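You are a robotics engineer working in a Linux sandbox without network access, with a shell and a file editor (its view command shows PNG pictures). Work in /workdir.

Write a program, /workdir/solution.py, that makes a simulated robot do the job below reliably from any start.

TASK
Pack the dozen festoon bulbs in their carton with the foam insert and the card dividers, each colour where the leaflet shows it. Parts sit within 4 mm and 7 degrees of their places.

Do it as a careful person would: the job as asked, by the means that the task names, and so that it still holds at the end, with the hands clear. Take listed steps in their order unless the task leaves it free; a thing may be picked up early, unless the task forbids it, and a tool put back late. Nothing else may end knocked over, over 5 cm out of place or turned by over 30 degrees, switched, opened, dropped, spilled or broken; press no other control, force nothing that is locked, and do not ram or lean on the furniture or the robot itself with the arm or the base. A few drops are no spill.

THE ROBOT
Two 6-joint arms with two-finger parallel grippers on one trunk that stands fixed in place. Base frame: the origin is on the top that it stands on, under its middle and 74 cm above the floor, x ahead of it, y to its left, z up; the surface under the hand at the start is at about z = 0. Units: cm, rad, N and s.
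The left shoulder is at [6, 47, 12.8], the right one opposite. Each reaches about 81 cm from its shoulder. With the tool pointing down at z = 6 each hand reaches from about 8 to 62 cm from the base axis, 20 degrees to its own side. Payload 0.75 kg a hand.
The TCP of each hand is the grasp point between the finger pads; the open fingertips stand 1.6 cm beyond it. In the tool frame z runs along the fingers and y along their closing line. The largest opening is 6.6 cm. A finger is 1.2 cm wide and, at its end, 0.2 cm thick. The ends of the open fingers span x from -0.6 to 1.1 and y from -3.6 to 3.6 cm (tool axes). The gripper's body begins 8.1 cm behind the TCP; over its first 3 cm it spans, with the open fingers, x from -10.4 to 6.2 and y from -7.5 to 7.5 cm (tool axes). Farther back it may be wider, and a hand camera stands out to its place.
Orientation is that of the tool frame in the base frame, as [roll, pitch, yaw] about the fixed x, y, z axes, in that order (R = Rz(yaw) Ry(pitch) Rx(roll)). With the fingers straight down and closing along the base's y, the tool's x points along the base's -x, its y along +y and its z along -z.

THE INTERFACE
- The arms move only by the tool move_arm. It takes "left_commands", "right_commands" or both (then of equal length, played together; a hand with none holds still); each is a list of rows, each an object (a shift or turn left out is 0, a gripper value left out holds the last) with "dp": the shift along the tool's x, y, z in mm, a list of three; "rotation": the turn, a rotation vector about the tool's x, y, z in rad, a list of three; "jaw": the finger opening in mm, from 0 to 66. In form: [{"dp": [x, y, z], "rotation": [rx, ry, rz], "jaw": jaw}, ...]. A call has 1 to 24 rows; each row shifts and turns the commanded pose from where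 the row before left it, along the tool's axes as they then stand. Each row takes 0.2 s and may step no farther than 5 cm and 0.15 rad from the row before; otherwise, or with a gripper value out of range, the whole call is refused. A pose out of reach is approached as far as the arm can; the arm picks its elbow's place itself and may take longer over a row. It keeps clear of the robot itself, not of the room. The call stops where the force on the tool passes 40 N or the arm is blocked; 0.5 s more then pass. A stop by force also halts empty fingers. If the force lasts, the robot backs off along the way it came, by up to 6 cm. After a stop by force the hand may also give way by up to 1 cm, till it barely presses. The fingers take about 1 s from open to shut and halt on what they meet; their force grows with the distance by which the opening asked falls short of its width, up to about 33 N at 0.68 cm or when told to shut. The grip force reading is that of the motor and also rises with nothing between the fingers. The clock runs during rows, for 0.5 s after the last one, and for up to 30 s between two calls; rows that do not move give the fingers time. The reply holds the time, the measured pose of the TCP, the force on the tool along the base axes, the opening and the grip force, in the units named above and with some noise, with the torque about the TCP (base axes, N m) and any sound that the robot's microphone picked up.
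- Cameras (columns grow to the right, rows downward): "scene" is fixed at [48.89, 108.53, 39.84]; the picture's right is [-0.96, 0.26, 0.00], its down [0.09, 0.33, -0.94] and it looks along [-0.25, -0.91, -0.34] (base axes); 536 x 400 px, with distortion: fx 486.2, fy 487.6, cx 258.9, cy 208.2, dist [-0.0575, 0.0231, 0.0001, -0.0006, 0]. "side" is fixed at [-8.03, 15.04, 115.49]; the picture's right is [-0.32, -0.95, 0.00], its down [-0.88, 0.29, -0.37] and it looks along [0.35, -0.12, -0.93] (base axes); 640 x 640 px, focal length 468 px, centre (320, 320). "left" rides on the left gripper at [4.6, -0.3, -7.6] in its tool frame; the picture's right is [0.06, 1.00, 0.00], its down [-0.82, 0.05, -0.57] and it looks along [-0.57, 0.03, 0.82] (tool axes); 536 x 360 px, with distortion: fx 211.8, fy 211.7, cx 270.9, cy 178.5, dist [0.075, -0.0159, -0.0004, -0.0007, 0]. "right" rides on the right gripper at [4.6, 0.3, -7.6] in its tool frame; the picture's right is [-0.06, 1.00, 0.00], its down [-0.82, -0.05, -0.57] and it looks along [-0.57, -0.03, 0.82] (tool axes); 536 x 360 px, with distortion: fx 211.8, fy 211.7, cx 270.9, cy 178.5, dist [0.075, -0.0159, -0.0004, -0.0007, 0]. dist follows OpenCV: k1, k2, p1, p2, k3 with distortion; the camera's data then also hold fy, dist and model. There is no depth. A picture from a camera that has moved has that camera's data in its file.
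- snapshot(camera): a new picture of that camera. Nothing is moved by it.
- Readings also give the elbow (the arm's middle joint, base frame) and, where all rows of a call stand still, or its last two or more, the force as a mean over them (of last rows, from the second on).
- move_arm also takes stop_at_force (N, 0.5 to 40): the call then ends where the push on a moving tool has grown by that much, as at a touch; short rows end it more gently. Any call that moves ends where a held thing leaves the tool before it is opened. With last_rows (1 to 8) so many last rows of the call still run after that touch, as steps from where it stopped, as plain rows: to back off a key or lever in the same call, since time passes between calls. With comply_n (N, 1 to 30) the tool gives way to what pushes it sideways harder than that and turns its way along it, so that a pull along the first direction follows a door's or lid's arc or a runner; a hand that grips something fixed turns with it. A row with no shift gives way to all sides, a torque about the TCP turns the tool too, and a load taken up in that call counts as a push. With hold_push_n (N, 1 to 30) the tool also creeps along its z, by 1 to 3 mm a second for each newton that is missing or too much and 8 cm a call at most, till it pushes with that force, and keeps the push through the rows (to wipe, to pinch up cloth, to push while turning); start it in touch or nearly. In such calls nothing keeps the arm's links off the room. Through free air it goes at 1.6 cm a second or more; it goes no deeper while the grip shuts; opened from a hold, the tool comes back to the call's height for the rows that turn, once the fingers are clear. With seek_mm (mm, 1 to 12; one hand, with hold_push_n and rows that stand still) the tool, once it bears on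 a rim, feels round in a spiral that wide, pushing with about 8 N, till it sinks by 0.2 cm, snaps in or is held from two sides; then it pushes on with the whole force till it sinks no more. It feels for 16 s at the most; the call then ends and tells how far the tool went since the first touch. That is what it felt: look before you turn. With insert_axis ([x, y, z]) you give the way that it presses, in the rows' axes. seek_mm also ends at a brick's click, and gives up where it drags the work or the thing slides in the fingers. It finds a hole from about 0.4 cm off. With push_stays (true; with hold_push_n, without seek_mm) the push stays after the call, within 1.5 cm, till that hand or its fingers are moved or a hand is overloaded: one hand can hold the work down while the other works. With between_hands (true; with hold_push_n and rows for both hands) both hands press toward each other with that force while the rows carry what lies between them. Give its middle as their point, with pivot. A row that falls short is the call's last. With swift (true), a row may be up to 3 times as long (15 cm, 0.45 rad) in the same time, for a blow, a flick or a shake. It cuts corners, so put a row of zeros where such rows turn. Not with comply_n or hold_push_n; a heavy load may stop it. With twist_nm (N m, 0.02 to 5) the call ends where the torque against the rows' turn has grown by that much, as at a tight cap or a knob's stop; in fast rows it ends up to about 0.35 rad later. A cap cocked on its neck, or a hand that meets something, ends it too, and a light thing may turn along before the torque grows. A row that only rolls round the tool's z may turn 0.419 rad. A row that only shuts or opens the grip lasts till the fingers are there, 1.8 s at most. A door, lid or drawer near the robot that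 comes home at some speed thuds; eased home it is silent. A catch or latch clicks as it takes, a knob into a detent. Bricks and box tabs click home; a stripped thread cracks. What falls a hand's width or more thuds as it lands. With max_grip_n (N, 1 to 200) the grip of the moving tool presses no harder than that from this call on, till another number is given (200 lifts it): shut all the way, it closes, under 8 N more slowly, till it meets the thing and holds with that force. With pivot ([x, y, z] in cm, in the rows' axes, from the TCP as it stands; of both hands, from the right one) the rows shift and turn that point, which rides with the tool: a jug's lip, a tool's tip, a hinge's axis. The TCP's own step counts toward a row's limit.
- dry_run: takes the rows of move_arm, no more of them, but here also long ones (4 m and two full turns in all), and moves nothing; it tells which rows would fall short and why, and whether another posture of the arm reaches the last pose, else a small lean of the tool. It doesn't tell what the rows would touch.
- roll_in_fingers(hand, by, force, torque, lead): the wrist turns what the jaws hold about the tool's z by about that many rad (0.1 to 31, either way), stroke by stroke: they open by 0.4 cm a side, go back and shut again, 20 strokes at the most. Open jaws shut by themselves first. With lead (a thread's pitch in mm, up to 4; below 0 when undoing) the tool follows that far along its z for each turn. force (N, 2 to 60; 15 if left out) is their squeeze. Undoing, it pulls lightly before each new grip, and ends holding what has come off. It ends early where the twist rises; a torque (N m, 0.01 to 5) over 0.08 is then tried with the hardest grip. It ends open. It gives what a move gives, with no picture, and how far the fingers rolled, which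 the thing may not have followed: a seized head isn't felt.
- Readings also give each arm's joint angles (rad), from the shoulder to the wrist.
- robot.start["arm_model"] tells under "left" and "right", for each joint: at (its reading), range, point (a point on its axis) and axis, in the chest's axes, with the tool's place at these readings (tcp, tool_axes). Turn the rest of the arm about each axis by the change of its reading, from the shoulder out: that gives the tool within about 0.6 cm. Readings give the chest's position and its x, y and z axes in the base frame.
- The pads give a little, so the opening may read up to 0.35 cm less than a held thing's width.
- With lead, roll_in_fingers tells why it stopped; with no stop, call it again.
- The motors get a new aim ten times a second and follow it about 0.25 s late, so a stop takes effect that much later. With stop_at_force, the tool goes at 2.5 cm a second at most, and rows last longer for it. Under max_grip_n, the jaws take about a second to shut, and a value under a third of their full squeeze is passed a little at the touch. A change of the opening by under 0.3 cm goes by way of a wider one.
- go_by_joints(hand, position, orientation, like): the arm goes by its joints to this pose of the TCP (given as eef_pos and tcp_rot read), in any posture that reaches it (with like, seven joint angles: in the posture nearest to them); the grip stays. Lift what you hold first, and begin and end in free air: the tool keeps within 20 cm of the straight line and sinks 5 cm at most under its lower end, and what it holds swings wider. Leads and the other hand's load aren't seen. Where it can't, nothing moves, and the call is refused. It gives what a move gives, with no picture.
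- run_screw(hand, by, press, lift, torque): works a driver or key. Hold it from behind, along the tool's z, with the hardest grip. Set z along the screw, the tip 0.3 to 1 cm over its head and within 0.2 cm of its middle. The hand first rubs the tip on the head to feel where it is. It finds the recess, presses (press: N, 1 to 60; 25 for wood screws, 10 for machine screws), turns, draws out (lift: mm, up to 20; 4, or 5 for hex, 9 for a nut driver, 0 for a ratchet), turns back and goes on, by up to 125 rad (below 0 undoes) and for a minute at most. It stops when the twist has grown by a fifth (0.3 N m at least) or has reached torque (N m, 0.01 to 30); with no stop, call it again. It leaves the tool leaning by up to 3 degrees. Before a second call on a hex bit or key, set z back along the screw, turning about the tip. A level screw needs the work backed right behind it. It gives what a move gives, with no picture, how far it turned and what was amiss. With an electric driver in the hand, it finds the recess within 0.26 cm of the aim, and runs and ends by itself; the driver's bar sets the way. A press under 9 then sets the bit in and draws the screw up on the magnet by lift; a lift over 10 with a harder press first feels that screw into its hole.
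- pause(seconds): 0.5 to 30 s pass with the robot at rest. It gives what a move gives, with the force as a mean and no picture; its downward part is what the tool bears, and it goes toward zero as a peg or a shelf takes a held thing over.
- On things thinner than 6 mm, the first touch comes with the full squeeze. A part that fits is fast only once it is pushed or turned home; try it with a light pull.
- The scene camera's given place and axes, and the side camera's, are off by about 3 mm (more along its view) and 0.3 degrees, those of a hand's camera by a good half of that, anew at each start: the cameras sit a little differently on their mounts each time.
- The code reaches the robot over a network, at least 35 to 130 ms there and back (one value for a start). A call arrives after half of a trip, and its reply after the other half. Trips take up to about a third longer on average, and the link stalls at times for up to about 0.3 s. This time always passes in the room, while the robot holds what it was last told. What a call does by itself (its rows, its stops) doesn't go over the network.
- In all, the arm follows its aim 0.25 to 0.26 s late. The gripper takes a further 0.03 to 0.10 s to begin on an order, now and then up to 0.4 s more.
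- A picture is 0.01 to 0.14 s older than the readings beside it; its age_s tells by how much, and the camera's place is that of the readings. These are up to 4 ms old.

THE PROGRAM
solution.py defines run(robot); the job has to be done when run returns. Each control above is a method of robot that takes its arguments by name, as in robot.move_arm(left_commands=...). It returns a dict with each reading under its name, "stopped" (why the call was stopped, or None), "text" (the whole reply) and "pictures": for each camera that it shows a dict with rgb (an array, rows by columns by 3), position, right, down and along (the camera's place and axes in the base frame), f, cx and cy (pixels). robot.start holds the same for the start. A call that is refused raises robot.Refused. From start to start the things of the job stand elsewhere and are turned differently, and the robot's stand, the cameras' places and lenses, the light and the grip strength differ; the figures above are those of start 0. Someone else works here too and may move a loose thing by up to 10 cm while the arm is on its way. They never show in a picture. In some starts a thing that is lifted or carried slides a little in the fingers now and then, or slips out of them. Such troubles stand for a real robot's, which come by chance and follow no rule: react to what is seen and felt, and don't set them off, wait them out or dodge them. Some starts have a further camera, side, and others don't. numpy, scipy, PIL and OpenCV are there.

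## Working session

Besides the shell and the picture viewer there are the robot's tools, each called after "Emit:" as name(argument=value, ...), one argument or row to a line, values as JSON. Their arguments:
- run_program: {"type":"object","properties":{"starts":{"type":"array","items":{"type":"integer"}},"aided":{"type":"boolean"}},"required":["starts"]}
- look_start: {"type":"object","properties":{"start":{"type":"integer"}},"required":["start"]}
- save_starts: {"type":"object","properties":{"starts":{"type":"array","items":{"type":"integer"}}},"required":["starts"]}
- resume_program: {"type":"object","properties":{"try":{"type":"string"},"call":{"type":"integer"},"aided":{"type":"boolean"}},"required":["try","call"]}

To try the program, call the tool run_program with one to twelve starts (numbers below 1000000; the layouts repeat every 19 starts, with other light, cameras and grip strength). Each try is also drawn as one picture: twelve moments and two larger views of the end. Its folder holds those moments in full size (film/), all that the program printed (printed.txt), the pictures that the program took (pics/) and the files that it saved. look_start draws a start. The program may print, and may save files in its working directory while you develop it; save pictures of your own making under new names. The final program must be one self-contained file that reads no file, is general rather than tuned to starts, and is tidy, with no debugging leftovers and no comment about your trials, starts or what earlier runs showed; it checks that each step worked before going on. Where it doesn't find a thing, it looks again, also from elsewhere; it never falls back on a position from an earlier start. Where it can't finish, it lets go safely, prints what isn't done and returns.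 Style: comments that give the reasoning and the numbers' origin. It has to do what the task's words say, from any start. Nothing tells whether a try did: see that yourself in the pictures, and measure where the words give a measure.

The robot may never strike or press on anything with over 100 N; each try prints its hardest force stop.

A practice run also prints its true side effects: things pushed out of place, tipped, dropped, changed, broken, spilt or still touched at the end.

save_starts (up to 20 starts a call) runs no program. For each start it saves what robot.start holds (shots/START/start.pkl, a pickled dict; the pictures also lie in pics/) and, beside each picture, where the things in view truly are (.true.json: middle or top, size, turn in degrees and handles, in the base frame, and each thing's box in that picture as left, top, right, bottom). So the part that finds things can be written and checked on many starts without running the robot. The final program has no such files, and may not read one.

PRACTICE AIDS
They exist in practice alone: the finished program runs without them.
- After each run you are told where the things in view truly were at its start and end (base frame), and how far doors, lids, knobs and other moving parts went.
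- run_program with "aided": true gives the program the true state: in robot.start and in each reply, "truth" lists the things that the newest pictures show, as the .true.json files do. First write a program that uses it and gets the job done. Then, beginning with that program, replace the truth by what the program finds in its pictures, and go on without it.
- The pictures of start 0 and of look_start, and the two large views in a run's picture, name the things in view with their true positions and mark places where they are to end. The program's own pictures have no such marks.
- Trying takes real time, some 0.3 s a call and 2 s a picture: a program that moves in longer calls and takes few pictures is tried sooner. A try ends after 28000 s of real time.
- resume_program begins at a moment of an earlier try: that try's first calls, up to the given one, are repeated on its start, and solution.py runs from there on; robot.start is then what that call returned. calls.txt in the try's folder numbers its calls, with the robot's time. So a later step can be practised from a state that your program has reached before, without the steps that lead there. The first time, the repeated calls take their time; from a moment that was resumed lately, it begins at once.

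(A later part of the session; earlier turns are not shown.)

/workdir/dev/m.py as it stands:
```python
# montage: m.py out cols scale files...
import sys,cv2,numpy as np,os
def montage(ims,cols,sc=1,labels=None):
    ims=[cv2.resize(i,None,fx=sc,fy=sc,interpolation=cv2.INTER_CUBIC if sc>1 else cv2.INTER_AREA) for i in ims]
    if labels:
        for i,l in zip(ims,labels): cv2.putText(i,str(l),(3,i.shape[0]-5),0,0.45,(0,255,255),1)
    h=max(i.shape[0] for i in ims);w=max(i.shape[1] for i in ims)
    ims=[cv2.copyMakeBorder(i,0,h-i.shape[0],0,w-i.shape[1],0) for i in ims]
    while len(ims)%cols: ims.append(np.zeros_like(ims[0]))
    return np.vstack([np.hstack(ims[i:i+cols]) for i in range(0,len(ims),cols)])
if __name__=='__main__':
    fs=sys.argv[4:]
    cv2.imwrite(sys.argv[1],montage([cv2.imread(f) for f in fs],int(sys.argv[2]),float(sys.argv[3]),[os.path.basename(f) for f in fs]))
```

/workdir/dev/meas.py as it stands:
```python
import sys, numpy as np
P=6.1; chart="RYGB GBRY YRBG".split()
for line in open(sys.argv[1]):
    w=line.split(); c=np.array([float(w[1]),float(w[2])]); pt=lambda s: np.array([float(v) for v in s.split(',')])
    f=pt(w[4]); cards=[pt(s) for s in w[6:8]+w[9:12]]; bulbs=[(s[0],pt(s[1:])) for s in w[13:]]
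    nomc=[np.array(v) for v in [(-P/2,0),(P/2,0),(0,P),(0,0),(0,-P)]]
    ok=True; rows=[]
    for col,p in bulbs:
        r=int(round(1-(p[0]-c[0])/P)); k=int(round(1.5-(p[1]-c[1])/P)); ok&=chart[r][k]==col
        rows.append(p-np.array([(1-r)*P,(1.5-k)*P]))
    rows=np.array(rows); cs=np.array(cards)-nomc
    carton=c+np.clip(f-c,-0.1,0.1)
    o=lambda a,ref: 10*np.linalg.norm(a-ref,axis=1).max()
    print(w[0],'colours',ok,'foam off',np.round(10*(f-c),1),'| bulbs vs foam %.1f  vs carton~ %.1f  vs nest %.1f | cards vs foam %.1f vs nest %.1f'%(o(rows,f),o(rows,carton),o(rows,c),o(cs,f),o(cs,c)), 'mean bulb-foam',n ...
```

View /tmp/end034.png

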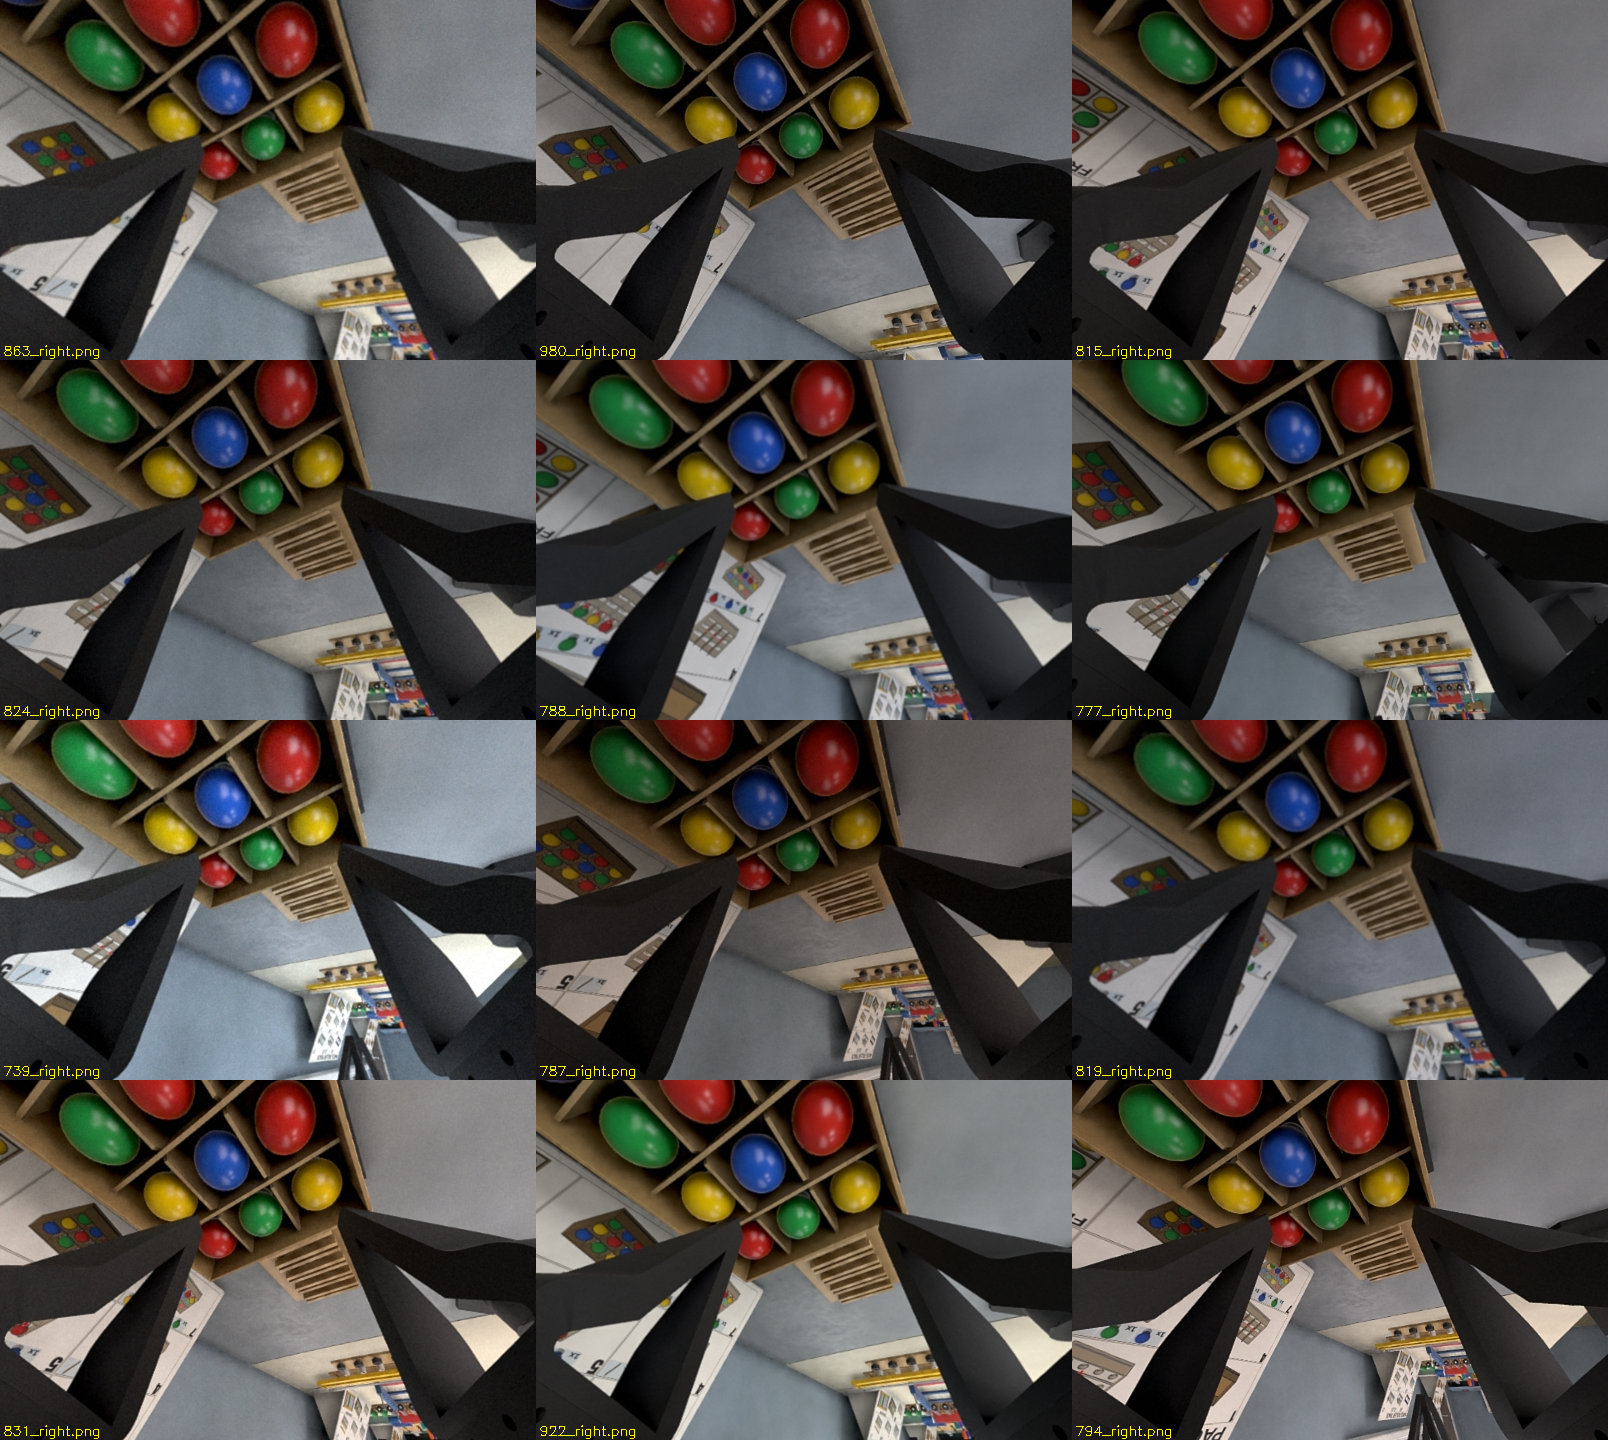

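View /workdir/runs/033_start214/film.png

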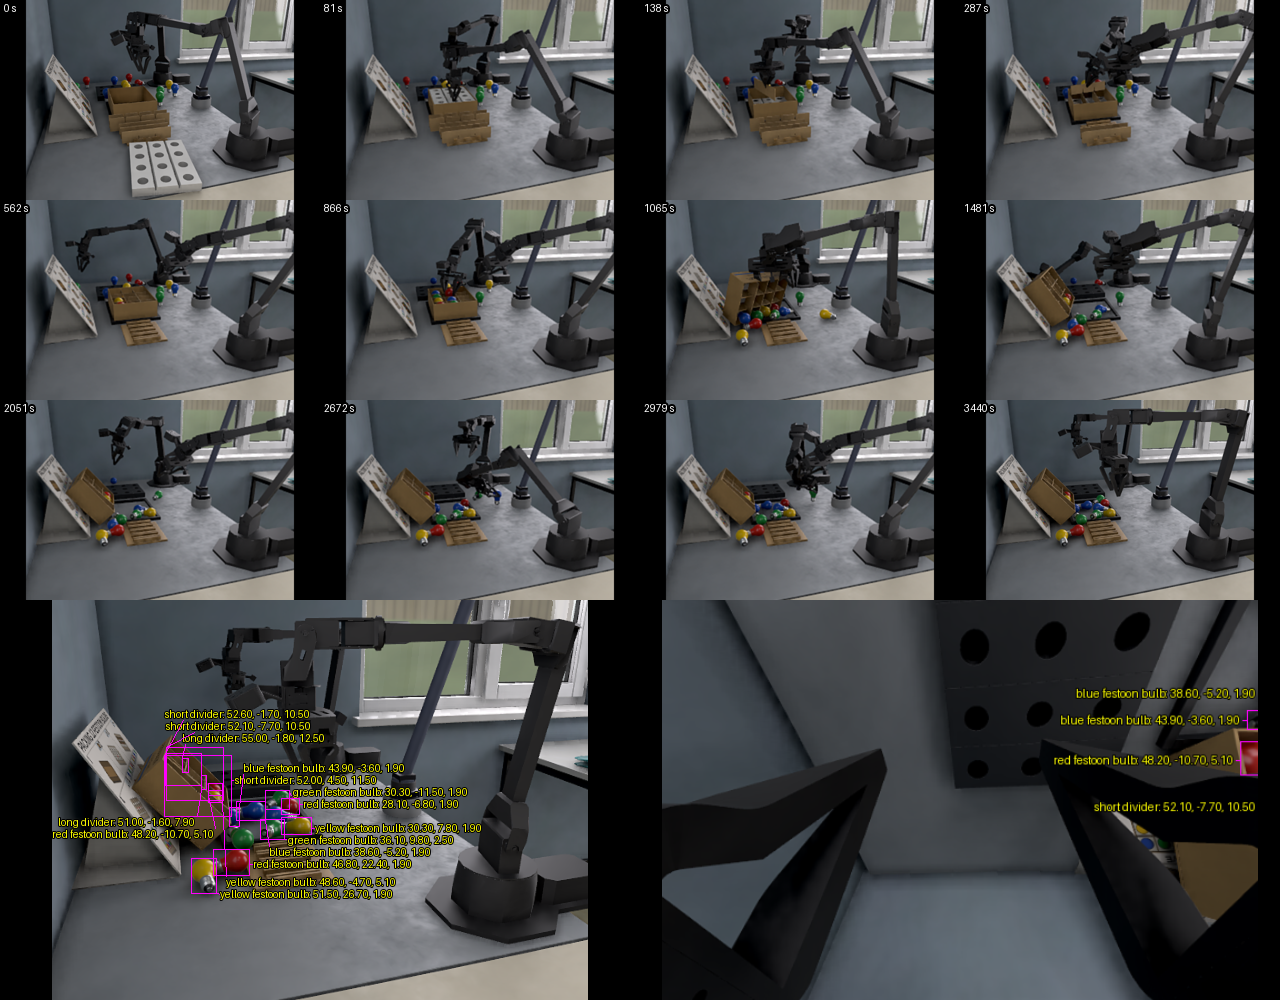

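```bash
cd /workdir; tail -22 runs/034_start229/calls.txt | cut -c1-330; cat runs/034_start229/pics/739_right.json; cat dev/lib1.py; cat dev/state.py; cat dev/hook.py
```

```text
672 1032.3 s move_arm
673 1033.1 s move_arm
674 1033.2 s snapshot
675 1033.3 s snapshot
676 1038.1 s move_arm
677 1040.4 s move_arm
678 1041.4 s move_arm
679 1042.8 s move_arm
680 1042.9 s snapshot
681 1043.0 s snapshot
682 1052.5 s move_arm
683 1058.1 s move_arm
684 1058.2 s snapshot
685 1065.3 s move_arm
686 1065.4 s snapshot
687 1074.1 s move_arm
688 1074.2 s snapshot
689 1082.9 s move_arm
690 1083.0 s snapshot
691 1090.2 s move_arm
692 1095.8 s move_arm
693 1096.8 s move_arm
{"position": [28.18, -1.29, 23.22], "right": [-0.8875, 0.4599, -0.0275], "down": [0.2549, 0.5399, 0.8022], "along": [0.3838, 0.705, -0.5965], "f": 211.8, "cx": 270.9, "cy": 178.5, "fy": 211.7, "dist": [0.075, -0.0159, -0.0004, -0.0007, 0], "model": "radial", "age_s": 0.122}import sys,time;sys.path.insert(0,'/workdir/dev')
from g import *
from m import montage
import glob as _g
open('/tmp/all.py','w').write(_s:=''.join(open(f).read() for f in sorted(_g.glob('/workdir/src/*.py'))));exec(compile(_s,'/tmp/all.py','exec'))
np.set_printoptions(precision=3,suppress=True,linewidth=170)
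def draw(view,shapes,poses,sc=2):
    im=cv2.resize(view.rgb[:,:,::-1].clip(0,255).astype('u1'),None,fx=sc,fy=sc,interpolation=cv2.INTER_CUBIC)
    for k,s in enumerate(shapes):
        if not len(s.edges): continue
        P,px,n,look,ol=visible_edges(view,shapes,poses,k,5)
        if not len(P): continue
        w,su=edge_candidates(view,px,n,look,ol,6);m=(su*np.exp(-.5*(w/.7)**2)).max(1)
        for p,a in zip(px,m): cv2.circle(im,tuple((((p+.5)*sc-.5)*16).astype(int).tolist()),14,(0,255,0) if a>.12 else (255,0,255),-1,cv2.LINE_AA,4)
    cv2.drawContours(im,[(c*sc).astype('i4') for c in cv2.findContours(view.free,1,1)[0]],-1,(255,128,0),1)
    return im
IMS=[]
_align=align
def align(sights,poses_at,mean,cov):
    r=_align(sights,poses_at,mean,cov)
    if DRAW:
        for (v,shp),p in zip(sights,poses_at(r[0])): IMS.append(draw(v,shp,p,DRAW))
    return r
DRAW=0
class Fake:
    class Refused(Exception): pass
    def __init__(s,i): s.start=start(i)
def sh(d): return ' '.join(f'{t.name[:2]}{v:.2f}' for t,v in d.items())
exec(open('/workdir/dev/state.py').read())
def at(run,n):
    """the job just before the fit at call n of a run, and the views taken for it"""
    d=glob.glob(f'/workdir/runs/{run}')[0];R=Fake(0);R.start=pickle.load(open(d+'/start.pkl','rb'));J=Job(R);load_state(J,open(f'{d}/st{n}.z','rb').read());V=[]
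    rec=pickle.load(open(d+'/rec.pkl','rb'));fs=sorted((f for f in glob.glob(d+'/pics/*.png') if '/000_' not in f),key=lambda f:int(f.split('/')[-1].split('_')[0]))
    pics=dict(zip([k+1 for k,r in enumerate(rec) if r[0]=='snapshot'],fs))
    while n in pics:
        name=pics[n].split('_')[-1][:-4];V.insert(0,J.picture(name,{'pictures':{name:loadpic(pics[n])}}));n-=1
    return J,V


import pickle as _pk, zlib as _zl
def _fixed_things(J): return [J.left,J.right,J.left.camera,J.right.camera,J.left.fingers,J.right.fingers,J.feet,J.bench,J.carton,J.tray,J.rack,*J.cards,J.leaflet,J.foam,J.site,*[J.cameras[n] for n in J.fixed]]
def dump_state(J):
    A=_fixed_things(J)+J.bulbs;ix=lambda t:None if t is None else A.index(t);k=np.flatnonzero(np.diag(J.belief.cov))
    return _zl.compress(_pk.dumps(dict(mean=J.belief.mean,k=k,cov=J.belief.cov[np.ix_(k,k)],things=[ix(t) for t in J.things],
      arms=[(a.joints,a.aim,a.friction,a.opening,ix(a.held)) for a in J.arms],all=[(ix(t.parent),t.base,t.slot,getattr(t.shape,'colour',None)) for t in A[2:]])))
def load_state(J,z):
    d=_pk.loads(_zl.decompress(z));A=_fixed_things(J)
    for p,b,s,c in d['all'][len(A)-2:]: A.append(Thing(J.belief,COLOURS[c]+' bulb',BulbShape(c)));A[-1].seen_from=25
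    for t,(p,b,s,c) in zip(A[2:],d['all']): t.parent,t.base,t.slot=None if p is None else A[p],b,s
    for a,(q,aim,bias,w,h) in zip(J.arms,d['arms']): a.joints,a.aim,a.friction,a.opening,a.held=q,aim,(bias if bias.ndim==1 else a.FRICTION),w,None if h is None else A[h]
    J.things=[A[k] for k in d['things']];J.belief.mean=d['mean'];J.belief.cov=np.zeros((len(d['mean']),)*2);J.belief.cov[np.ix_(d['k'],d['k'])]=d['cov']


# ===== DEV HOOK (not in the final program) =====
import time as _time, traceback as _tb, pickle as _pk, os as _os
np.set_printoptions(precision=2,suppress=True,linewidth=200)
_L=open('log.txt','w',buffering=1);_N=[0];_LAST={};_T0=_time.time()
def log(*a): print(_N[0],' '.join(' '.join(map(str,a)).split()).replace('[ ','['),file=_L)
def _draw(view,shapes,poses,sc=2):
    im=cv2.resize(view.rgb[:,:,::-1].clip(0,255).astype('u1'),None,fx=sc,fy=sc,interpolation=cv2.INTER_CUBIC)
    for k,s in enumerate(shapes):
        if not len(s.edges): continue
        P,px,n,look,ol=visible_edges(view,shapes,poses,k,5)
        if not len(P): continue
        w,su=edge_candidates(view,px,n,look,ol,6);m=(su*np.exp(-.5*(w/.7)**2)).max(1)
        for p,a in zip(px,m): cv2.circle(im,tuple((((p+.5)*sc-.5)*16).astype(int).tolist()),20,(0,255,0) if a>.12 else (255,0,255),-1,cv2.LINE_AA,4)
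    return im
_align=align
def align(sights,poses_at,mean,cov):
    r=_align(sights,poses_at,mean,cov);_LAST.setdefault('a',(sights,poses_at(r[0])));return r
def _six(T):
    s=six_of(T);s[3:]=Rotation.from_matrix(T[:3,:3]).as_euler('xyz',degrees=True);return s
_fit=Scene.fit
def _s6(T): return ' '.join('%.2f'%x for x in _six(T)[:3])+' / '+' '.join('%.1f'%x for x in _six(T)[3:])
def _f(self,views,things,*a,**k):
    _LAST.pop('a',None);rel=lambda t:inv(self.bench.pose())@t.pose()
    watch=[m.held for m in self.arms if m.held]or[x for x in [views[0].camera.parent] if x]+[t for t in things if hasattr(t.shape,'colour')][:1];b=[rel(x) for x in watch]
    if _LAST.get('n')!=_N[0]: _LAST['n']=_N[0];open(f'st{_N[0]}.z','wb').write(dump_state(self))
    r=_LAST['share']=_fit(self,views,things,*a,**k)
    log('FIT','+'.join(v.camera.name[:2] for v in views),' '.join(f'{t.name[:2]}{100*r[t]:.0f}' for t in self.things if t in r),*[f'| {x.name[:5]} {_s6(rel(x))} d{rel(x)[:3,3]-p[:3,3]} {np.degrees(norm(six_of(inv(p)@rel(x))[3:])):.1f}' for x,p in zip(watch,b)])
    if 'a' in _LAST:
        for (v,shp),p in zip(*_LAST['a']): cv2.imwrite(f'o{_N[0]:04d}_{v.camera.name}.jpg',_draw(v,shp,p),[1,85])
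    return r
Scene.fit=_f
def _trace(cls,name):
    f=getattr(cls,name)
    def g(self,*a,**k):
        log('>',name,*[x.name if hasattr(x,'name') else x for x in a if hasattr(x,'name') or isinstance(x,(int,float,str))],'t=%.0f'%(_time.time()-_T0))
        try:
            r=f(self,*a,**k)
            if name=='sink' and not r: log('BLOCKED')
            if name=='check_seat': log('SEAT',a[0].name,_s6(inv(self.site.pose())@a[0].pose()))
            return r
        except Trouble as e: log('TROUBLE in',name,e);raise
    setattr(cls,name,g)
for _n in [n for n in [*vars(Job),*vars(Hands)] if n[0]!='_' and n not in('strain','slot','proud','aim','workable','check_hold','bulb_grips','permitted','in_cell','turned_for_table','turned_for_cell','steps','persist','track') and callable(getattr(Job,n))]+['travel']: _trace(Job,_n)
_track=Job.track
def _t(self,arm,*a,**k):
    p=arm.held;b=inv(arm.pose())@p.pose();r=_track(self,arm,*a,**k);d=inv(arm.pose())@p.pose()@inv(b)
    log('TRACK' if norm(d[:3,3])<.25 and norm(six_of(d)[3:])<.04 else 'SLID',p.name,'%.2f'%_LAST['share'].get(p,0),_s6(d),'proud %.2f'%self.proud(p));return r
Job.track=_t
_steer=Arm.steer
def _s(self,pose,points,*a,**k):
    n=_N[0];r=_steer(self,pose,np.array(points),*a,**k);m=self.miss(pose,points);log('steer',_N[0]-n,'miss',m.mean(0),'max %.2f'%norm(m,axis=1).max(),'F',self.force);return r
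Arm.steer=_s
_follow=Arm.follow
def _fo(self,path,*a,**k):
    _follow(self,path,*a,**k);log('  mv',self.name,len(path),'dq',(path[-1]-self.joints)*1e3,'dp',self.forward(path[-1])[0][:3,3]-self.forward(self.joints)[0][:3,3],'F',self.force,'w',self.opening)
Arm.follow=_fo
class _Robot:
    def __init__(s,r): s.r=r;s.start=r.start;s.Refused=r.Refused;s.rec=[]
    def __getattr__(s,n):
        def f(**k):
            r=getattr(s.r,n)(**k);_N[0]+=1;s.rec.append((n,k,{a:b for a,b in r.items() if a!='pictures'}))
            ex=[l for l in r['text'].split('\n') if not l.startswith(('left','right','chest','clock','hardest','stops so'))] if n!='snapshot' else []
            if ex or r.get('stopped'): log('!!',r.get('stopped'),ex)
            if n=='move_arm' and any('jaw' in x for h in('left','right') for x in k.get(h+'_commands',[])): log('jaw',[(r[h+'_gripper_width'],r[h+'_gripper_force']) for h in('left','right') if h+'_commands' in k])
            return r
        return f
_init=Scene.__init__
def _i(self,robot): _LAST['job']=self;_init(self,robot)
Scene.__init__=_i
_run=run
NOSIDE=1
def run(robot):
    R=_Robot(robot)
    if NOSIDE: R.start=dict(R.start,pictures={k:v for k,v in R.start['pictures'].items() if k!='side'})
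    _pk.dump(dict(R.start),open('start.pkl','wb'))
    try: _run(R)
    except Exception: print(_tb.format_exc()[-900:]);log(_tb.format_exc())
    j=_LAST['job']
    for t in j.things: log('END',t.name,_six(inv(j.bench.pose())@t.pose()))
    log('bench',_six(j.bench.pose()));_pk.dump(R.rec,open('rec.pkl','wb'));print('calls',_N[0],'real %.0f s'%(_time.time()-_T0))
STEPS=99
_steps=Job.steps
Job.steps=lambda self,chart:itertools.islice(_steps(self,chart),STEPS)
```

```bash
cd /workdir; cat src/20_edges.py; sed -n 1,201p src/30_parts.py
```

```text
# ---------------------------------------------------------------------------
# Edge models and how they are laid on a picture
# ---------------------------------------------------------------------------

# How an edge looks from its inner side: coloured glass, brown card, brighter than what
# lies beyond it (foam, paper, the tray round its holes), darker (the fingers), or either (metal).
COLOURS = ("red", "yellow", "green", "blue")
CARD, BRIGHT, DARK, METAL = 4, 5, 6, 7


class Shape:
    """Points along a thing's edges, and the boxes and balls with which it hides others."""

    def __init__(self):
        # A row: point, normals of the two faces that meet there, look, length it stands for.
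        self.edges = np.zeros((0, 11))
        self.boxes, self.balls = [], []
        self.feet = []  # the points that go in first
        self.thickness = 0  # between the pads

    def seen_from(self, eye):
        """A round thing's edges depend on where it is seen from."""
        return self

    def as_cover(self):
        cover = Shape()
        cover.boxes, cover.balls = self.boxes, self.balls
        return cover

    def add(self, points, face, other, look, length):
        rows = np.zeros((len(points), 11))
        rows[:, :3], rows[:, 3:6], rows[:, 6:9] = points, face, other
        rows[:, 9], rows[:, 10] = look, length
        self.edges = np.vstack([self.edges, rows])

    def line(self, a, b, face, other, look):
        a, b = np.array(a, float), np.array(b, float)
        count = int(norm(b - a) / 0.2) + 1
        steps = (np.arange(count)[:, None] + 0.5) / count
        self.add(a + steps * (b - a), face, other, look, norm(b - a) / count)

    def rectangle(self, low, high, z, look, hole=False):
        for axis in (0, 1):
            for side, sign in ((low, -1), (high, 1)):
                a, b = np.array([*low[:2], z], float), np.array([*high[:2], z], float)
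                a[axis] = b[axis] = side[axis]
                self.line(a, b, Z, np.eye(3)[axis] * (-sign if hole else sign), look)

    def hole(self, centre, radius):
        turn = np.arange(40) * np.pi / 20
        out = np.c_[np.cos(turn), np.sin(turn), 0 * turn]
        self.add(centre + radius * out, Z, -out, BRIGHT, np.pi / 20 * radius)

    def box(self, low, high):
        # Shrunk a little, so that a box does not hide its own near edges.
        self.boxes.append((np.array(low) + 0.03, np.array(high) - 0.03))

    def skin(self):
        """Centres and radii of balls that stand for it while it is carried."""
        points = np.r_[self.edges[::6, :3], self.feet]
        return np.vstack([np.c_[points, 0 * points[:, 0]], *(np.r_[ball] for ball in self.balls)])

    def distance(self, points):
        """From each point (in this shape's frame) to the nearest box or ball; below 0 inside."""
        nearest = np.full(len(points), 99.0)
        for low, high in self.boxes:
            out = np.maximum(low - points, points - high)
            nearest = np.minimum(nearest, norm(np.maximum(out, 0), axis=1) + np.minimum(out.max(1), 0))
        if self.balls:
            centres, radii = zip(*self.balls)
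            nearest = np.minimum(nearest, (cdist(points, centres) - radii).min(1))
        return nearest

    def hides(self, eye, points):
        """Which of the points (all in this shape's frame) it hides from the eye."""
        rays = points - eye + 1e-9
        hidden = np.zeros(len(points), bool)
        if self.boxes:
            ways = (np.array(self.boxes)[:, :, None] - eye) / rays
            enter, leave = ways.min(1).max(2), ways.max(1).min(2)
            hidden |= ((enter < leave) & (enter < 1) & (leave > 0)).any(0)
        if self.balls:
            centres, radii = (np.array(part) for part in zip(*self.balls))
            share = np.clip(rays @ (centres - eye).T / (rays * rays).sum(1, keepdims=True), 0, 1)
            hidden |= (norm(eye + share[..., None] * rays[:, None] - centres, axis=2) < radii).any(1)
        return hidden


class View:
    """A picture with its lens."""

    def __init__(self, picture, cast=1):
        self.rgb = cv2.GaussianBlur(np.float32(picture["rgb"] / cast), (0, 0), 0.6)
        self.slopes = [cv2.Sobel(self.rgb, cv2.CV_32F, 1 - k, k) / 8 for k in (0, 1)]
        self.focal = np.array([picture["f"], picture.get("fy", picture["f"])])
        self.centre = np.array([picture["cx"], picture["cy"]]) - 0.5  # to pixel indices
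        self.dist = np.array(picture.get("dist", np.zeros(5)), float)
        axes = np.array([picture[k] for k in ("right", "down", "along")], float).T
        self.told = frame(picture["position"], Rotation.from_matrix(axes).as_matrix())
        self.camera = None
        self.free = np.ones(self.rgb.shape[:2], np.uint8)  # 0 where the own fingers are
        height, width = self.free.shape
        corners = self.rays(np.array([[0, 0], [width, 0], [0, height], [width, height]]))
        self.widest = 1.1 * (1 / corners[:, 2] ** 2 - 1).max()

    def project(self, points):
        """Pixels of points given in the camera's frame."""
        depth = np.maximum(points[..., 2], 0.05)
        x, y = points[..., 0] / depth, points[..., 1] / depth
        k1, k2, p1, p2, k3 = self.dist
        r2 = x * x + y * y
        near = np.minimum(r2, self.widest)  # the polynomial folds back outside the picture
        gain, skew = 1 + near * (k1 + near * (k2 + near * k3)), near / np.maximum(r2, 1e-9)
        u = x * gain + skew * (2 * p1 * x * y + p2 * (r2 + 2 * x * x))
        v = y * gain + skew * (p1 * (r2 + 2 * y * y) + 2 * p2 * x * y)
        return np.stack([u, v], -1) * self.focal + self.centre

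    def rays(self, pixels):
        flat = ((np.asarray(pixels, float) - self.centre) / self.focal).reshape(-1, 1, 2)
        flat = cv2.undistortPoints(flat, np.eye(3), self.dist).reshape(-1, 2)
        return unit(np.c_[flat, np.ones(len(flat))])

    def inside(self, pixels, margin=3):
        size = np.array(self.free.shape[::-1])
        return ((pixels > margin) & (pixels < size - 1 - margin)).all(-1)

    def shows(self, pixels):
        return self.inside(pixels) & (sample(self.free, pixels) > 0)


def sample(image, pixels):
    """The image at these pixels, which may come in an array of any shape."""
    flat = np.clip(pixels, -9, 9999).astype(np.float32).reshape(-1, 2)
    padded = np.zeros((len(flat) // 1024 + 1, 1024, 2), np.float32)  # remap limits the width
    padded.reshape(-1, 2)[:len(flat)] = flat
    values = cv2.remap(image, padded, None, cv2.INTER_LINEAR, borderMode=cv2.BORDER_REPLICATE)
    return values.reshape(-1, *image.shape[2:])[:len(flat)].reshape(*pixels.shape[:-1], *image.shape[2:])


def ramp(value, zero, one):
    return np.clip((value - zero) / (one - zero), 0, 1)


def colour_cast(rgb):
    """A camera's cast, from the brightest of its greys: paper, foam or table."""
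    pixels = rgb.reshape(-1, 3).astype(float)
    greys = pixels[(np.ptp(pixels, axis=1) <= 0.25 * pixels.max(1)) & (pixels.max(1) < 250)]
    white = greys[greys.min(1) >= np.percentile(greys.min(1), 92)].mean(0)
    return np.clip(white / white.mean(), 0.88, 1.12)


def cardness(rgb):
    """0 to 1: how much a colour is that of the card, whose red : green : blue is about 1 : 0.75 : 0.45."""
    red = rgb[..., 0] + 4
    green, blue = (rgb[..., 1] + 4) / red, (rgb[..., 2] + 4) / red
    return ramp(blue, 0.8, 0.68) * ramp(blue, 0.15, 0.25) * ramp(green, 0.45, 0.55) * ramp(green, 1.0, 0.92)


def glassness(rgb):
    """0 to 1 for each of the four COLOURS. Yellow has narrow bounds since the card's hue comes up
    to 39 degrees. Blue needs more saturation than the 0.3 of the walls, and more strength than the
    12 levels by which it prevails on the shaded tray."""
    hsv = cv2.cvtColor(np.float32(rgb).reshape(-1, 1, 3) + 4, cv2.COLOR_RGB2HSV).reshape(rgb.shape)
    off = abs((hsv[..., :1] - [2, 52, 132, 222] + 180) % 360 - 180)
    return (ramp(off / [18, 11.5, 35, 16], 1, 0.75) * ramp(hsv[..., 1:2] - [0.3, 0.45, 0.25, 0.33], 0, 0.12)
            * ramp(hsv[..., 1:2] * hsv[..., 2:] - [6, 6, 6, 11], 0, 8))


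def visible_edges(view, shapes, poses, index, spacing):
    """The edge points of one shape that the camera sees, some `spacing` pixels apart.

    Gives the points (shape's frame), their pixels, the outward normals in the picture, their
    look, and whether each lies on an outline. `poses` are in the camera's frame.
    """
    edges, pose = shapes[index].edges, poses[index]
    points = apply(pose, edges[:, :3])
    face, other = edges[:, 3:6] @ pose[:3, :3].T, edges[:, 6:9] @ pose[:3, :3].T
    look = edges[:, 9]
    face_on, other_on = (face * unit(points)).sum(1) < -0.03, (other * unit(points)).sum(1) < -0.03
    pixels = view.project(points)
    along = (view.project(points + 0.01 * np.cross(face, other)) - pixels) / 0.01
    outward = view.project(points + 0.01 * np.where(face_on[:, None], other, face)) - pixels
    normals = unit(along[:, ::-1] * [1, -1])
    normals *= np.sign((normals * outward).sum(1))[:, None]
    keep = (face_on | (other_on & (look == CARD))) & (points[:, 2] > 1) & view.inside(pixels)
    keep &= view.shows(pixels) | (look == DARK)
    run = np.cumsum(np.where(keep, norm(along, axis=1) * edges[:, 10], 0)) // spacing
    keep = np.flatnonzero(keep & (np.diff(run, prepend=0) > 0))
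    for shape, place in zip(shapes, poses):
        back = inv(place)
        keep = keep[~shape.hides(back[:3, 3], apply(back, points[keep]))]
    return edges[keep, :3], pixels[keep], normals[keep], look[keep], (face_on != other_on)[keep]


def edge_candidates(view, pixels, normals, look, outline, reach):
    """Steps in colour across each expected edge: their offsets, and how well each suits its look."""
    offsets = np.arange(-reach - 2, reach + 3)
    line = pixels[:, None] + offsets[:, None] * normals[:, None]
    across = normals[:, None, ::-1] * [1, -1]
    rgb, gx, gy = (sum(sample(image, line + k * across) for k in (-1.5, 0, 1.5)) / 3
                   for image in (view.rgb, *view.slopes))
    nx, ny = normals[:, 0, None, None], normals[:, 1, None, None]
    slope = gx * nx + gy * ny
    size, askew = norm(slope, axis=2), norm(gx * ny - gy * nx, axis=2)[:, 2:-2]
    before, step, after = size[:, 1:-3], size[:, 2:-2], size[:, 3:-1]
    peak = (step > before) & (step >= after) & view.inside(line[:, 2:-2], 2)
    peak &= view.shows(line[:, 2:-2]) | (look == DARK)[:, None]
    where = offsets[2:-2] + 0.5 * (after - before) / np.maximum(2 * step - before - after, 1e-6) * peak
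    inner, outer, falls = rgb[:, :-4], rgb[:, 4:], slope[:, 2:-2].sum(2) < 0
    contrast = step / (rgb[:, 2:-2].mean(2) + 25)
    card_in, card_out = cardness(inner), cardness(outer)
    # Card against card shows mainly by its cut edge, which mostly catches more light than the sides.
    on_card = card_in * np.maximum(outline[:, None] * (1 - card_out), card_out * np.where(falls, 0.7, 0.4))
    # A near globe's rim mirrors the grey room, so its colour is also looked for farther inside.
    glass, deeper = ((glassness(colours) * (look[:, None, None] == range(4))).sum(2)
                     for colours in (rgb, sample(view.rgb, line[:, :-4] - 3 * normals[:, None])))
    beyond = glass[:, 4:] * ramp(np.ptp(outer, axis=2) / (np.ptp(inner, axis=2) + 1), 0.25, 0.5)  # less is only blur
    on_glass = (np.maximum(glass[:, :-4], 0.6 * deeper) - beyond).clip(0)
    on_grey = (1 - 0.7 * card_in) * np.where((look == METAL)[:, None], 0.6, falls == (look == BRIGHT)[:, None])
    suits = np.where((look == CARD)[:, None], on_card * ramp(contrast, 0.012, 0.05),
                     np.where((look < CARD)[:, None], on_glass, on_grey) * ramp(contrast, 0.02, 0.12))
    suits = suits * peak * ramp(askew / (step + 1e-6), 0.7, 0.3)
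    best = np.argsort(-suits, axis=1)[:, :2 + reach // 8]
    return np.take_along_axis(where, best, 1), np.take_along_axis(suits, best, 1)


def settle(slopes, where, suits, starts, widths):
    """Expectation-maximisation of edge offsets = slopes @ z, with z ~ N(0, 1) beforehand.

    Many starts are followed at once while the width within which a step counts as the edge
    shrinks; the worse half is dropped at each width. Gives the best z, its information matrix
    and how well each edge point was met.
    """
    z, size = starts, slopes.shape[1]
    outer = (slopes[:, :, None] * slopes[:, None, :]).reshape(len(slopes), -1)
    for width in widths:
        for _ in range(3):
            miss = where - (z @ slopes.T)[:, :, None]
            weight = suits * np.exp(-0.5 * (miss / width) ** 2)
            met = weight.max(2)
            weight /= weight.sum(2, keepdims=True) + 0.15  # 0.15: the edge may be hidden
            # Neighbouring points err alike, so each counts for a half.
            weight *= 0.5 / width ** 2
            info = (weight.sum(2) @ outer).reshape(-1, size, size) + np.eye(size)
            z = np.linalg.solve(info, ((weight * where).sum(2) @ slopes)[..., None])[..., 0]
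        order = np.argsort((z * z).sum(1) - np.log(met + 0.15).sum(1))
        z = z[order[:max(len(z) // 2, 1)]]
    return z[0], info[order[0]], met[order[0]]


def align(sights, poses_at, mean, cov):
    """Correct a Gaussian estimate so that shapes' edges lie on those of some pictures.

    A sight is a view with its list of shapes; poses_at(state) gives, sight by sight, each shape's
    pose in the camera's frame. Returns the new mean and covariance and, for each sight and shape,
    how many of its edge points were met and how many were in view.
    """
    poses = poses_at(mean)
    tally = np.array([[[0, len(shape.edges) and len(visible_edges(view, shapes, poses[v], k, 5)[0])]
                       for k, shape in enumerate(shapes)] for v, (view, shapes) in enumerate(sights)])
    used = list(zip(*np.nonzero(tally[..., 1])))
    if not used:
        return mean, cov, tally
    # Only the few directions of the state that move these shapes are searched.
    spread, axes = np.linalg.eigh(cov)
    root = axes[:, spread > 1e-12] * np.sqrt(spread[spread > 1e-12])
    moves = inv(poses) @ np.array([poses_at(mean + 1e-3 * column) for column in root.T])
    effect = np.concatenate([moves[:, v, k, (0, 1, 2, 2, 0, 1), (3, 3, 3, 1, 2, 0)].T for v, k in used]) * 1e3
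    _, sizes, ways = np.linalg.svd(effect, full_matrices=False)
    basis = root @ ways[sizes > 1e-4].T
    z, info = np.zeros(basis.shape[1]), np.eye(basis.shape[1])
    for stage in range(3):
        state = mean + basis @ z
        poses = poses_at(state)
        nudged = np.array([poses_at(state + 1e-3 * column) for column in basis.T])
        edges = [visible_edges(*sights[v], poses[v], k, 5 if stage else 8) for v, k in used]
        slopes = []
        for (v, k), (points, pixels, normals, *_) in zip(used, edges):
            moved = sights[v][0].project(points @ nudged[:, v, k, :3, :3].transpose(0, 2, 1) + nudged[:, v, k, None, :3, 3])
            slopes.append(((moved - pixels) * normals).sum(2).T * 1e3)
        owner = np.concatenate([[n] * len(part) for n, part in enumerate(slopes)])
        if len(owner) < 8:
            return mean, cov, tally
        if stage == 0:
            doubt = max(np.percentile(norm(part, axis=1), 80) for part in slopes if len(part))  # in pixels
            reach = int(np.clip(3 * doubt + 3, 6, 48))
            starts = np.random.default_rng(0).normal(size=(int(np.clip(25 * doubt, 32, 300)), len(z)))
            starts[0] = 0
            widths = np.geomspace(np.clip(doubt / 2, 1.5, 6), 1.2, 5)
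        else:
            reach, starts, widths = 6, z[None], (2, 1.3, 0.9) if stage == 1 else (0.9, 0.7)
        found = [edge_candidates(sights[v][0], *part[1:], reach) for (v, _), part in zip(used, edges) if len(part[0])]
        where, suits = (np.concatenate(part) for part in zip(*found))
        slopes = np.concatenate(slopes)
        z, info, met = settle(slopes, where + (slopes @ z)[:, None], suits, starts, widths)
    for n, place in enumerate(used):  # a fit gains nothing by turning edges out of view
        tally[place] = (met[owner == n] > 0.12).sum(), max((owner == n).sum(), tally[place][1])
    return mean + basis @ z, cov - basis @ (np.eye(len(z)) - inv(info)) @ basis.T, tally


# ---------------------------------------------------------------------------
# The parts, measured from calibrated pictures
# ---------------------------------------------------------------------------

PITCH = 6.1  # from cell to cell
FOAM = np.array([12.1, 9.05, 2.5])  # half length, half width, height
HOLE_RADIUS, GROOVE_DEPTH = 1.43, 1.0
LONG, SHORT = np.array([12.1, 0.15, 5.4]), np.array([9.05, 0.15, 4.4])  # as FOAM
CARDS = [LONG, LONG, SHORT, SHORT, SHORT]
GLOBE, STEM = 2.25, 5.55  # the globe's radius, and the way from its centre to the cap's tip
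LYING = np.radians(79)  # the tilt of a bulb that rests on its globe and its cap

# The bench's frame: origin on the table under the carton's middle, x away from the robot.
CARTON_OUT, CARTON_IN = np.array([9.58, 12.63, 0]), np.array([9.24, 12.29, 0])
FLOOR, RIM = 0.4, 8.6
RACK_Y, RACK_FLOOR = 18.0 + 3.6 * np.arange(5), 0.8
TRAY_HOLES = [np.array([x, y, 0.4]) for x in (-8.7, -1.9, 4.9, 11.7) for y in (-22.8, -30.0, -37.2)]
TRAY_TOP = 2.85
WALL_AHEAD, WALL_RIGHT = 38.5, -61.5
LEAFLET = np.array([29.7, 21.0, 0])  # height and half width of an A3 sheet; it leans back by 30 degrees
CHART, CHART_PITCH = np.array([4.45, -13.4, 0]), 2.17  # the dots of its panel "from above"

# The hand, in the tool's frame.
PAD_X, TIP_Z = 0.27, 1.6  # the middle of a finger's end
OPEN = 6.6


def carton_shape():
    shape = Shape()
    shape.rectangle(-CARTON_OUT, CARTON_OUT, RIM, CARD)
    shape.rectangle(-CARTON_IN, CARTON_IN, RIM, CARD, hole=True)
    for a, b in itertools.product((-1, 1), repeat=2):
        corner = CARTON_OUT * [a, b, 0]
        shape.line(corner + 2.5 * Z, corner + RIM * Z, a * X, b * Y, CARD)  # a nest hides its foot
    for wall in (X, Y):
        inner = CARTON_IN * wall - CARTON_OUT * (1 - wall)
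        shape.box(inner, CARTON_OUT + RIM * Z)
        shape.box(-CARTON_OUT, RIM * Z - inner)
    return shape


def tray_shape():
    shape = Shape()
    for hole in TRAY_HOLES:
        shape.hole(np.r_[hole[:2], TRAY_TOP], 1.37)
    shape.box([-12.1, -40.8, 0], [15.1, -19.2, TRAY_TOP])
    return shape


def furniture_shape():
    """Table, walls and the dividers' rack."""
    shape = Shape()
    shape.box([-50, -100, -9], [99, 150, 0])
    shape.box([WALL_AHEAD, -100, 0], [99, 150, 200])
    shape.box([-50, -100, 0], [99, WALL_RIGHT, 55])
    shape.box([-7.5, 16.5, 0], [7.5, 34, 2.6])
    return shape


def robot_base_shape(shoulders):
    """The arms' feet, and the mast that leans back from the base frame's origin."""
    shape = Shape()
    for shoulder in shoulders:
        foot = shoulder * [1, 1, 0]
        shape.box(foot - [10.2, 10.2, 0], foot + [10.2, 10.2, 0.4])
        shape.box(foot - [19, 5, 0], foot + [0, 5, 7])
        shape.balls += [(foot + 3 * Z, 7.0), (foot + 7 * Z, 7.0), (shoulder, 5.5)]
    shape.balls += [(3 * Z, 5.8), (8 * Z, 4.5)] + [(np.array([-0.25, 0, 1]) * z, 3.5) for z in range(12, 60, 4)]
    return shape


def leaflet_shape():
    """Origin: the middle of its lower edge; x up the page, z out of it."""
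    shape = Shape()
    shape.rectangle(-LEAFLET * Y, LEAFLET, 0, BRIGHT)
    for back in (3, 8, 13):  # the wedge that it lies on
        shape.box(-LEAFLET * Y - back * Z, LEAFLET - 1.7 * (back - 3) * X)
    return shape


def foam_shape():
    shape = Shape()
    shape.rectangle(-FOAM, FOAM, FOAM[2], BRIGHT)
    for a, b in itertools.product((-1.5, -0.5, 0.5, 1.5), (-1, 0, 1)):
        shape.hole(np.array([a * PITCH, b * PITCH, FOAM[2]]), HOLE_RADIUS)
    shape.box(FOAM * [-1, -1, 0], FOAM)
    shape.feet = FOAM * list(itertools.product((-1, 1), (-1, 1), [0]))
    shape.thickness = PITCH - 2 * HOLE_RADIUS  # it is held by two neighbouring holes
    return shape


def card_shape(size):
    """Origin: the middle of the lower edge. Long cards have slots above, short ones below."""
    shape = Shape()
    slots = np.array([-1, 0, 1] if size is LONG else [-0.5, 0.5]) * PITCH
    for a, b in itertools.product((-1, 1), repeat=2):
        shape.line(size * [a, b, 0], size * [a, b, 1], a * X, b * Y, CARD)
    for b in (-1, 1):
        shape.line(size * [-1, b, 1], size * [1, b, 1], Z, b * Y, CARD)
        shape.line(size * [-1, b, 0], size * [1, b, 0], b * Y, -Z, CARD)
    x, z = shape.edges[:, 0], shape.edges[:, 2]
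    mouth = (abs(x[:, None] - slots).min(1) < 0.8) & np.isclose(z, size[2] if size is LONG else 0)
    shape.edges = shape.edges[~mouth]
    shape.box(size * [-1, -1, 0], size)
    shape.feet, shape.thickness = size * [X, -X], 2 * size[1]
    return shape


class BulbShape(Shape):
    """Origin: the globe's centre, with the cap towards -z."""

    # Distances from the globe's centre, and the radii there.
    NECK = np.array([[1.2, 1.6, 2.0, 2.5, 3.1, 4.9], [1.9, 1.66, 1.47, 1.37, 1.33, 1.3]])
    GLASS_ENDS = 3.1

    def __init__(self, colour):
        super().__init__()
        self.colour, self.feet, self.thickness = colour, [-STEM * Z], 2 * GLOBE
        self.balls = [(0 * Z, GLOBE - 0.03), (-2.6 * Z, 1.26), (-4.3 * Z, 1.26)]

    def seen_from(self, eye):
        shape = self.as_cover()
        turn = np.arange(120) * np.pi / 60
        ring, share = np.c_[np.cos(turn), np.sin(turn), 0 * turn], min(GLOBE / norm(eye), 0.9)
        normals = ring @ turn_onto(Z, eye).T * np.sqrt(1 - share ** 2) + unit(eye) * share
        rays = unit(GLOBE * normals - eye)
        # Where the neck lies behind the globe's rim there is no edge to see.
        clear = np.min([norm(np.cross(-way * Z - eye, rays), axis=1) - radius
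                        for way, radius in self.NECK.T[2:5]], axis=0) > 0.15
        shape.add(GLOBE * normals[clear], -rays[clear], normals[clear], self.colour, 0.12)
        shape.add(1.33 * ring - self.GLASS_ENDS * Z, ring, -Z, self.colour, 0.07)
        way = np.arange(1.5, 4.8, 0.12)
        radius = np.interp(way, *self.NECK)
        slope = -np.gradient(radius, way)
        cosine = (radius + slope * (eye[2] + way)) / max(norm(eye[:2]), 1e-6)
        way, radius, slope, cosine = np.array([way, radius, slope, cosine])[:, abs(cosine) < 0.9]
        for side in (-1, 1):
            turn = np.arctan2(eye[1], eye[0]) + side * np.arccos(cosine)
            out = np.c_[np.cos(turn), np.sin(turn)]
            points = np.c_[out * radius[:, None], -way]
            look = np.where(way < self.GLASS_ENDS, self.colour, METAL)
            shape.add(points, unit(eye - points), unit(np.c_[out, -slope]), look, 0.12)
        return shape


class FingerShape(Shape):
    """An arm's fingers as its own camera sees them."""

    def __init__(self, arm):
        super().__init__()
        self.arm = arm

    def corners(self, side):
        """The root of the pad's far edge, three corners of the end, and the ridge on the back."""
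        corners = [[-1.70, 0.415, -2.5], [-0.23, 0.01, TIP_Z], [0.76, 0.01, TIP_Z],
                   [0.76, 0.21, TIP_Z], [1.405, 1.53, -1.5]]
        return (corners + Y * self.arm.opening / 2) * [1, side, 1]

    def seen_from(self, eye):
        shape = Shape()
        for side in (-1, 1):
            root, far, near, back, ridge = self.corners(side)
            for a, b, outward in ((far, root, -side * Y), (far, near, -side * Y), (back, ridge, Z)):
                other = unit(np.cross(b - a, eye - a))
                face = unit(np.cross(other, b - a))
                shape.line(a + 0.06 * (b - a), b - 0.06 * (b - a), face, other * np.sign(other @ outward), DARK)
        return shape

    def as_cover(self):
        """To other cameras it is the whole arm that hides things."""
        cover, balls = Shape(), self.arm.balls(self.arm.joints)
        balls = balls[balls[:, 3] > 0]
        cover.balls = list(zip(apply(inv(self.arm.pose()), balls[:, :3]), balls[:, 3]))
        return cover

    def blot_out(self, view, pose):
        """Mark where the fingers, and the rail behind them, cover the picture."""
        for side in (-1, 1):
            root, far, near, back, ridge = view.project(apply(pose, self.corners(side)))
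            outline = [far + 9 * (root - far), far, near, back, ridge, ridge + [side * 600, 0], ridge + [side * 600, 900]]
            cv2.fillPoly(view.free, [np.int32(outline)], 0)
        view.free = cv2.erode(view.free, np.ones((11, 11), np.uint8))


@functools.lru_cache(None)
def hand_balls(opening):
    """Centres and radii of balls that fill the hand. The finger ends, which have to go between
    the dividers, are traced along their four ridges by balls without size."""
    balls = [[-8.7, 0, -11.6, 3.1], [-5, 0, -12, 2], [5.2, 0, -8.6, 1.3]]  # both camera housings
    balls += [[0, 0, z, 3.7] for z in (-13, -16.5, -20)]
    for side in (-1, 1):
        half = opening / 2
        balls += [[0, side * y, -9.3, 2.6] for y in (1.8, 5.3)]  # the rail
        balls += [[x, side * (half + 1.4), z, 1.4] for x, z in ((-1.3, -3.8), (1.8, -3.8), (-0.7, -6.2), (1.1, -6.2))]
        balls += [[PAD_X, side * (half + 0.9), -1.7, 0.7]]
        for back, way in itertools.product(np.arange(0, 4.3, 0.25), (-1, 1)):
            balls.append([PAD_X + way * (0.5 + 0.38 * back), side * (half + 0.1 * back), TIP_Z - back, 0])
            balls.append([PAD_X + way * (0.5 + 0.25 * back), side * (half + 0.21 + 0.43 * back), TIP_Z - back, 0])
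    return np.array(balls)
```

```bash
cd /workdir; cat dev/g.py | head -50; ls runs/034_start229/pics | head -24 | tr '\n' ' '; cat dev/t47.py
```

```text
import pickle,json,glob,numpy as np,cv2
def start(i): return pickle.load(open(f'/workdir/shots/{i}/start.pkl','rb'))
def truth(i):
    T={}
    for f in glob.glob(f'/workdir/shots/{i}/pics/*.true.json'):
        for t in json.load(open(f))['things']: T[(t['name'],tuple(t['centre']))]=t
    return [T[k] for k in sorted(T)]
def loadpic(f):
    d=json.load(open(f.replace('.png','.json'))); d['rgb']=cv2.imread(f)[:,:,::-1].copy(); return d
def proj(p,X):
    X=np.asarray(X,float);R=np.array([p['right'],p['down'],p['along']]);c=(X-p['position'])@R.T
    x=c[...,0]/c[...,2];y=c[...,1]/c[...,2];k1,k2,p1,p2,k3=p.get('dist',[0]*5);r=x*x+y*y;g=1+k1*r+k2*r*r+k3*r**3
    return np.stack([p['f']*(x*g+2*p1*x*y+p2*(r+2*x*x))+p['cx'],p.get('fy',p['f'])*(y*g+p1*(r+2*y*y)+2*p2*x*y)+p['cy']],-1)
def ortho(p,x0,x1,y0,y1,z,res):
    xs=np.arange(x1,x0,-res);ys=np.arange(y1,y0,-res)
    X,Y=np.meshgrid(xs,ys,indexing='ij');uv=proj(p,np.stack([X,Y,X*0+z],-1)).astype('f4')
    return cv2.remap(p['rgb'],uv[...,0],uv[...,1],cv2.INTER_CUBIC)[:,:,::-1].copy()
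def origin(i):
    c=min([t['centre'] for t in truth(i) if t['name']=='long divider'],key=lambda c:c[1]); return np.array([c[0],c[1]-21.,0])
000_left.json 000_left.png 000_right.json 000_right.png 000_scene.json 000_scene.png 000_side.json 000_side.png 004_side.json 004_side.png 005_scene.json 005_scene.png 006_left.json 006_left.png 007_right.json 007_right.png 010_right.json 010_right.png 012_right.json 012_right.png 013_side.json 013_side.png 014_scene.json 014_scene.png import pickle,glob,numpy as np,re
for d in sorted(glob.glob('/workdir/runs/0[12][039]_start*')):
    if d.split('/')[-1][:3] not in ('019','020','023'): continue
    r=pickle.load(open(d+'/rec.pkl','rb'));L=open(d+'/log.txt').read();S={};F=None
    modes={int(m[1]):m[2] for m in re.finditer(r'^(\d+) > (\w+)',L,re.M)}
    for n,(k,a,x) in enumerate(r,1):
        for t in x.get('truth',[]):
            if 'foam' in t['name']: F=t
        for t in x.get('truth',[]):
            if F is None: break
            o=np.array(t['centre'])-F['centre']
            if 'bulb' in t['name'] and abs(o[0])<9 and abs(o[1])<12 and t['centre'][2]<4.5:
                c=(round(o[0]/6.1),round(o[1]/6.1+.5)-.5);S.setdefault(c,[]).append((n,t['tilt']))
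    for c,v in S.items():
        b=[n for n,t in v if t>4]
        if b: print(d[-11:],c,'first seen',v[0][0],'leans',b[0],modes[max(m for m in modes if m<b[0])],b[-1],'max',max(t for n,t in v),'last seen',v[-1])
```

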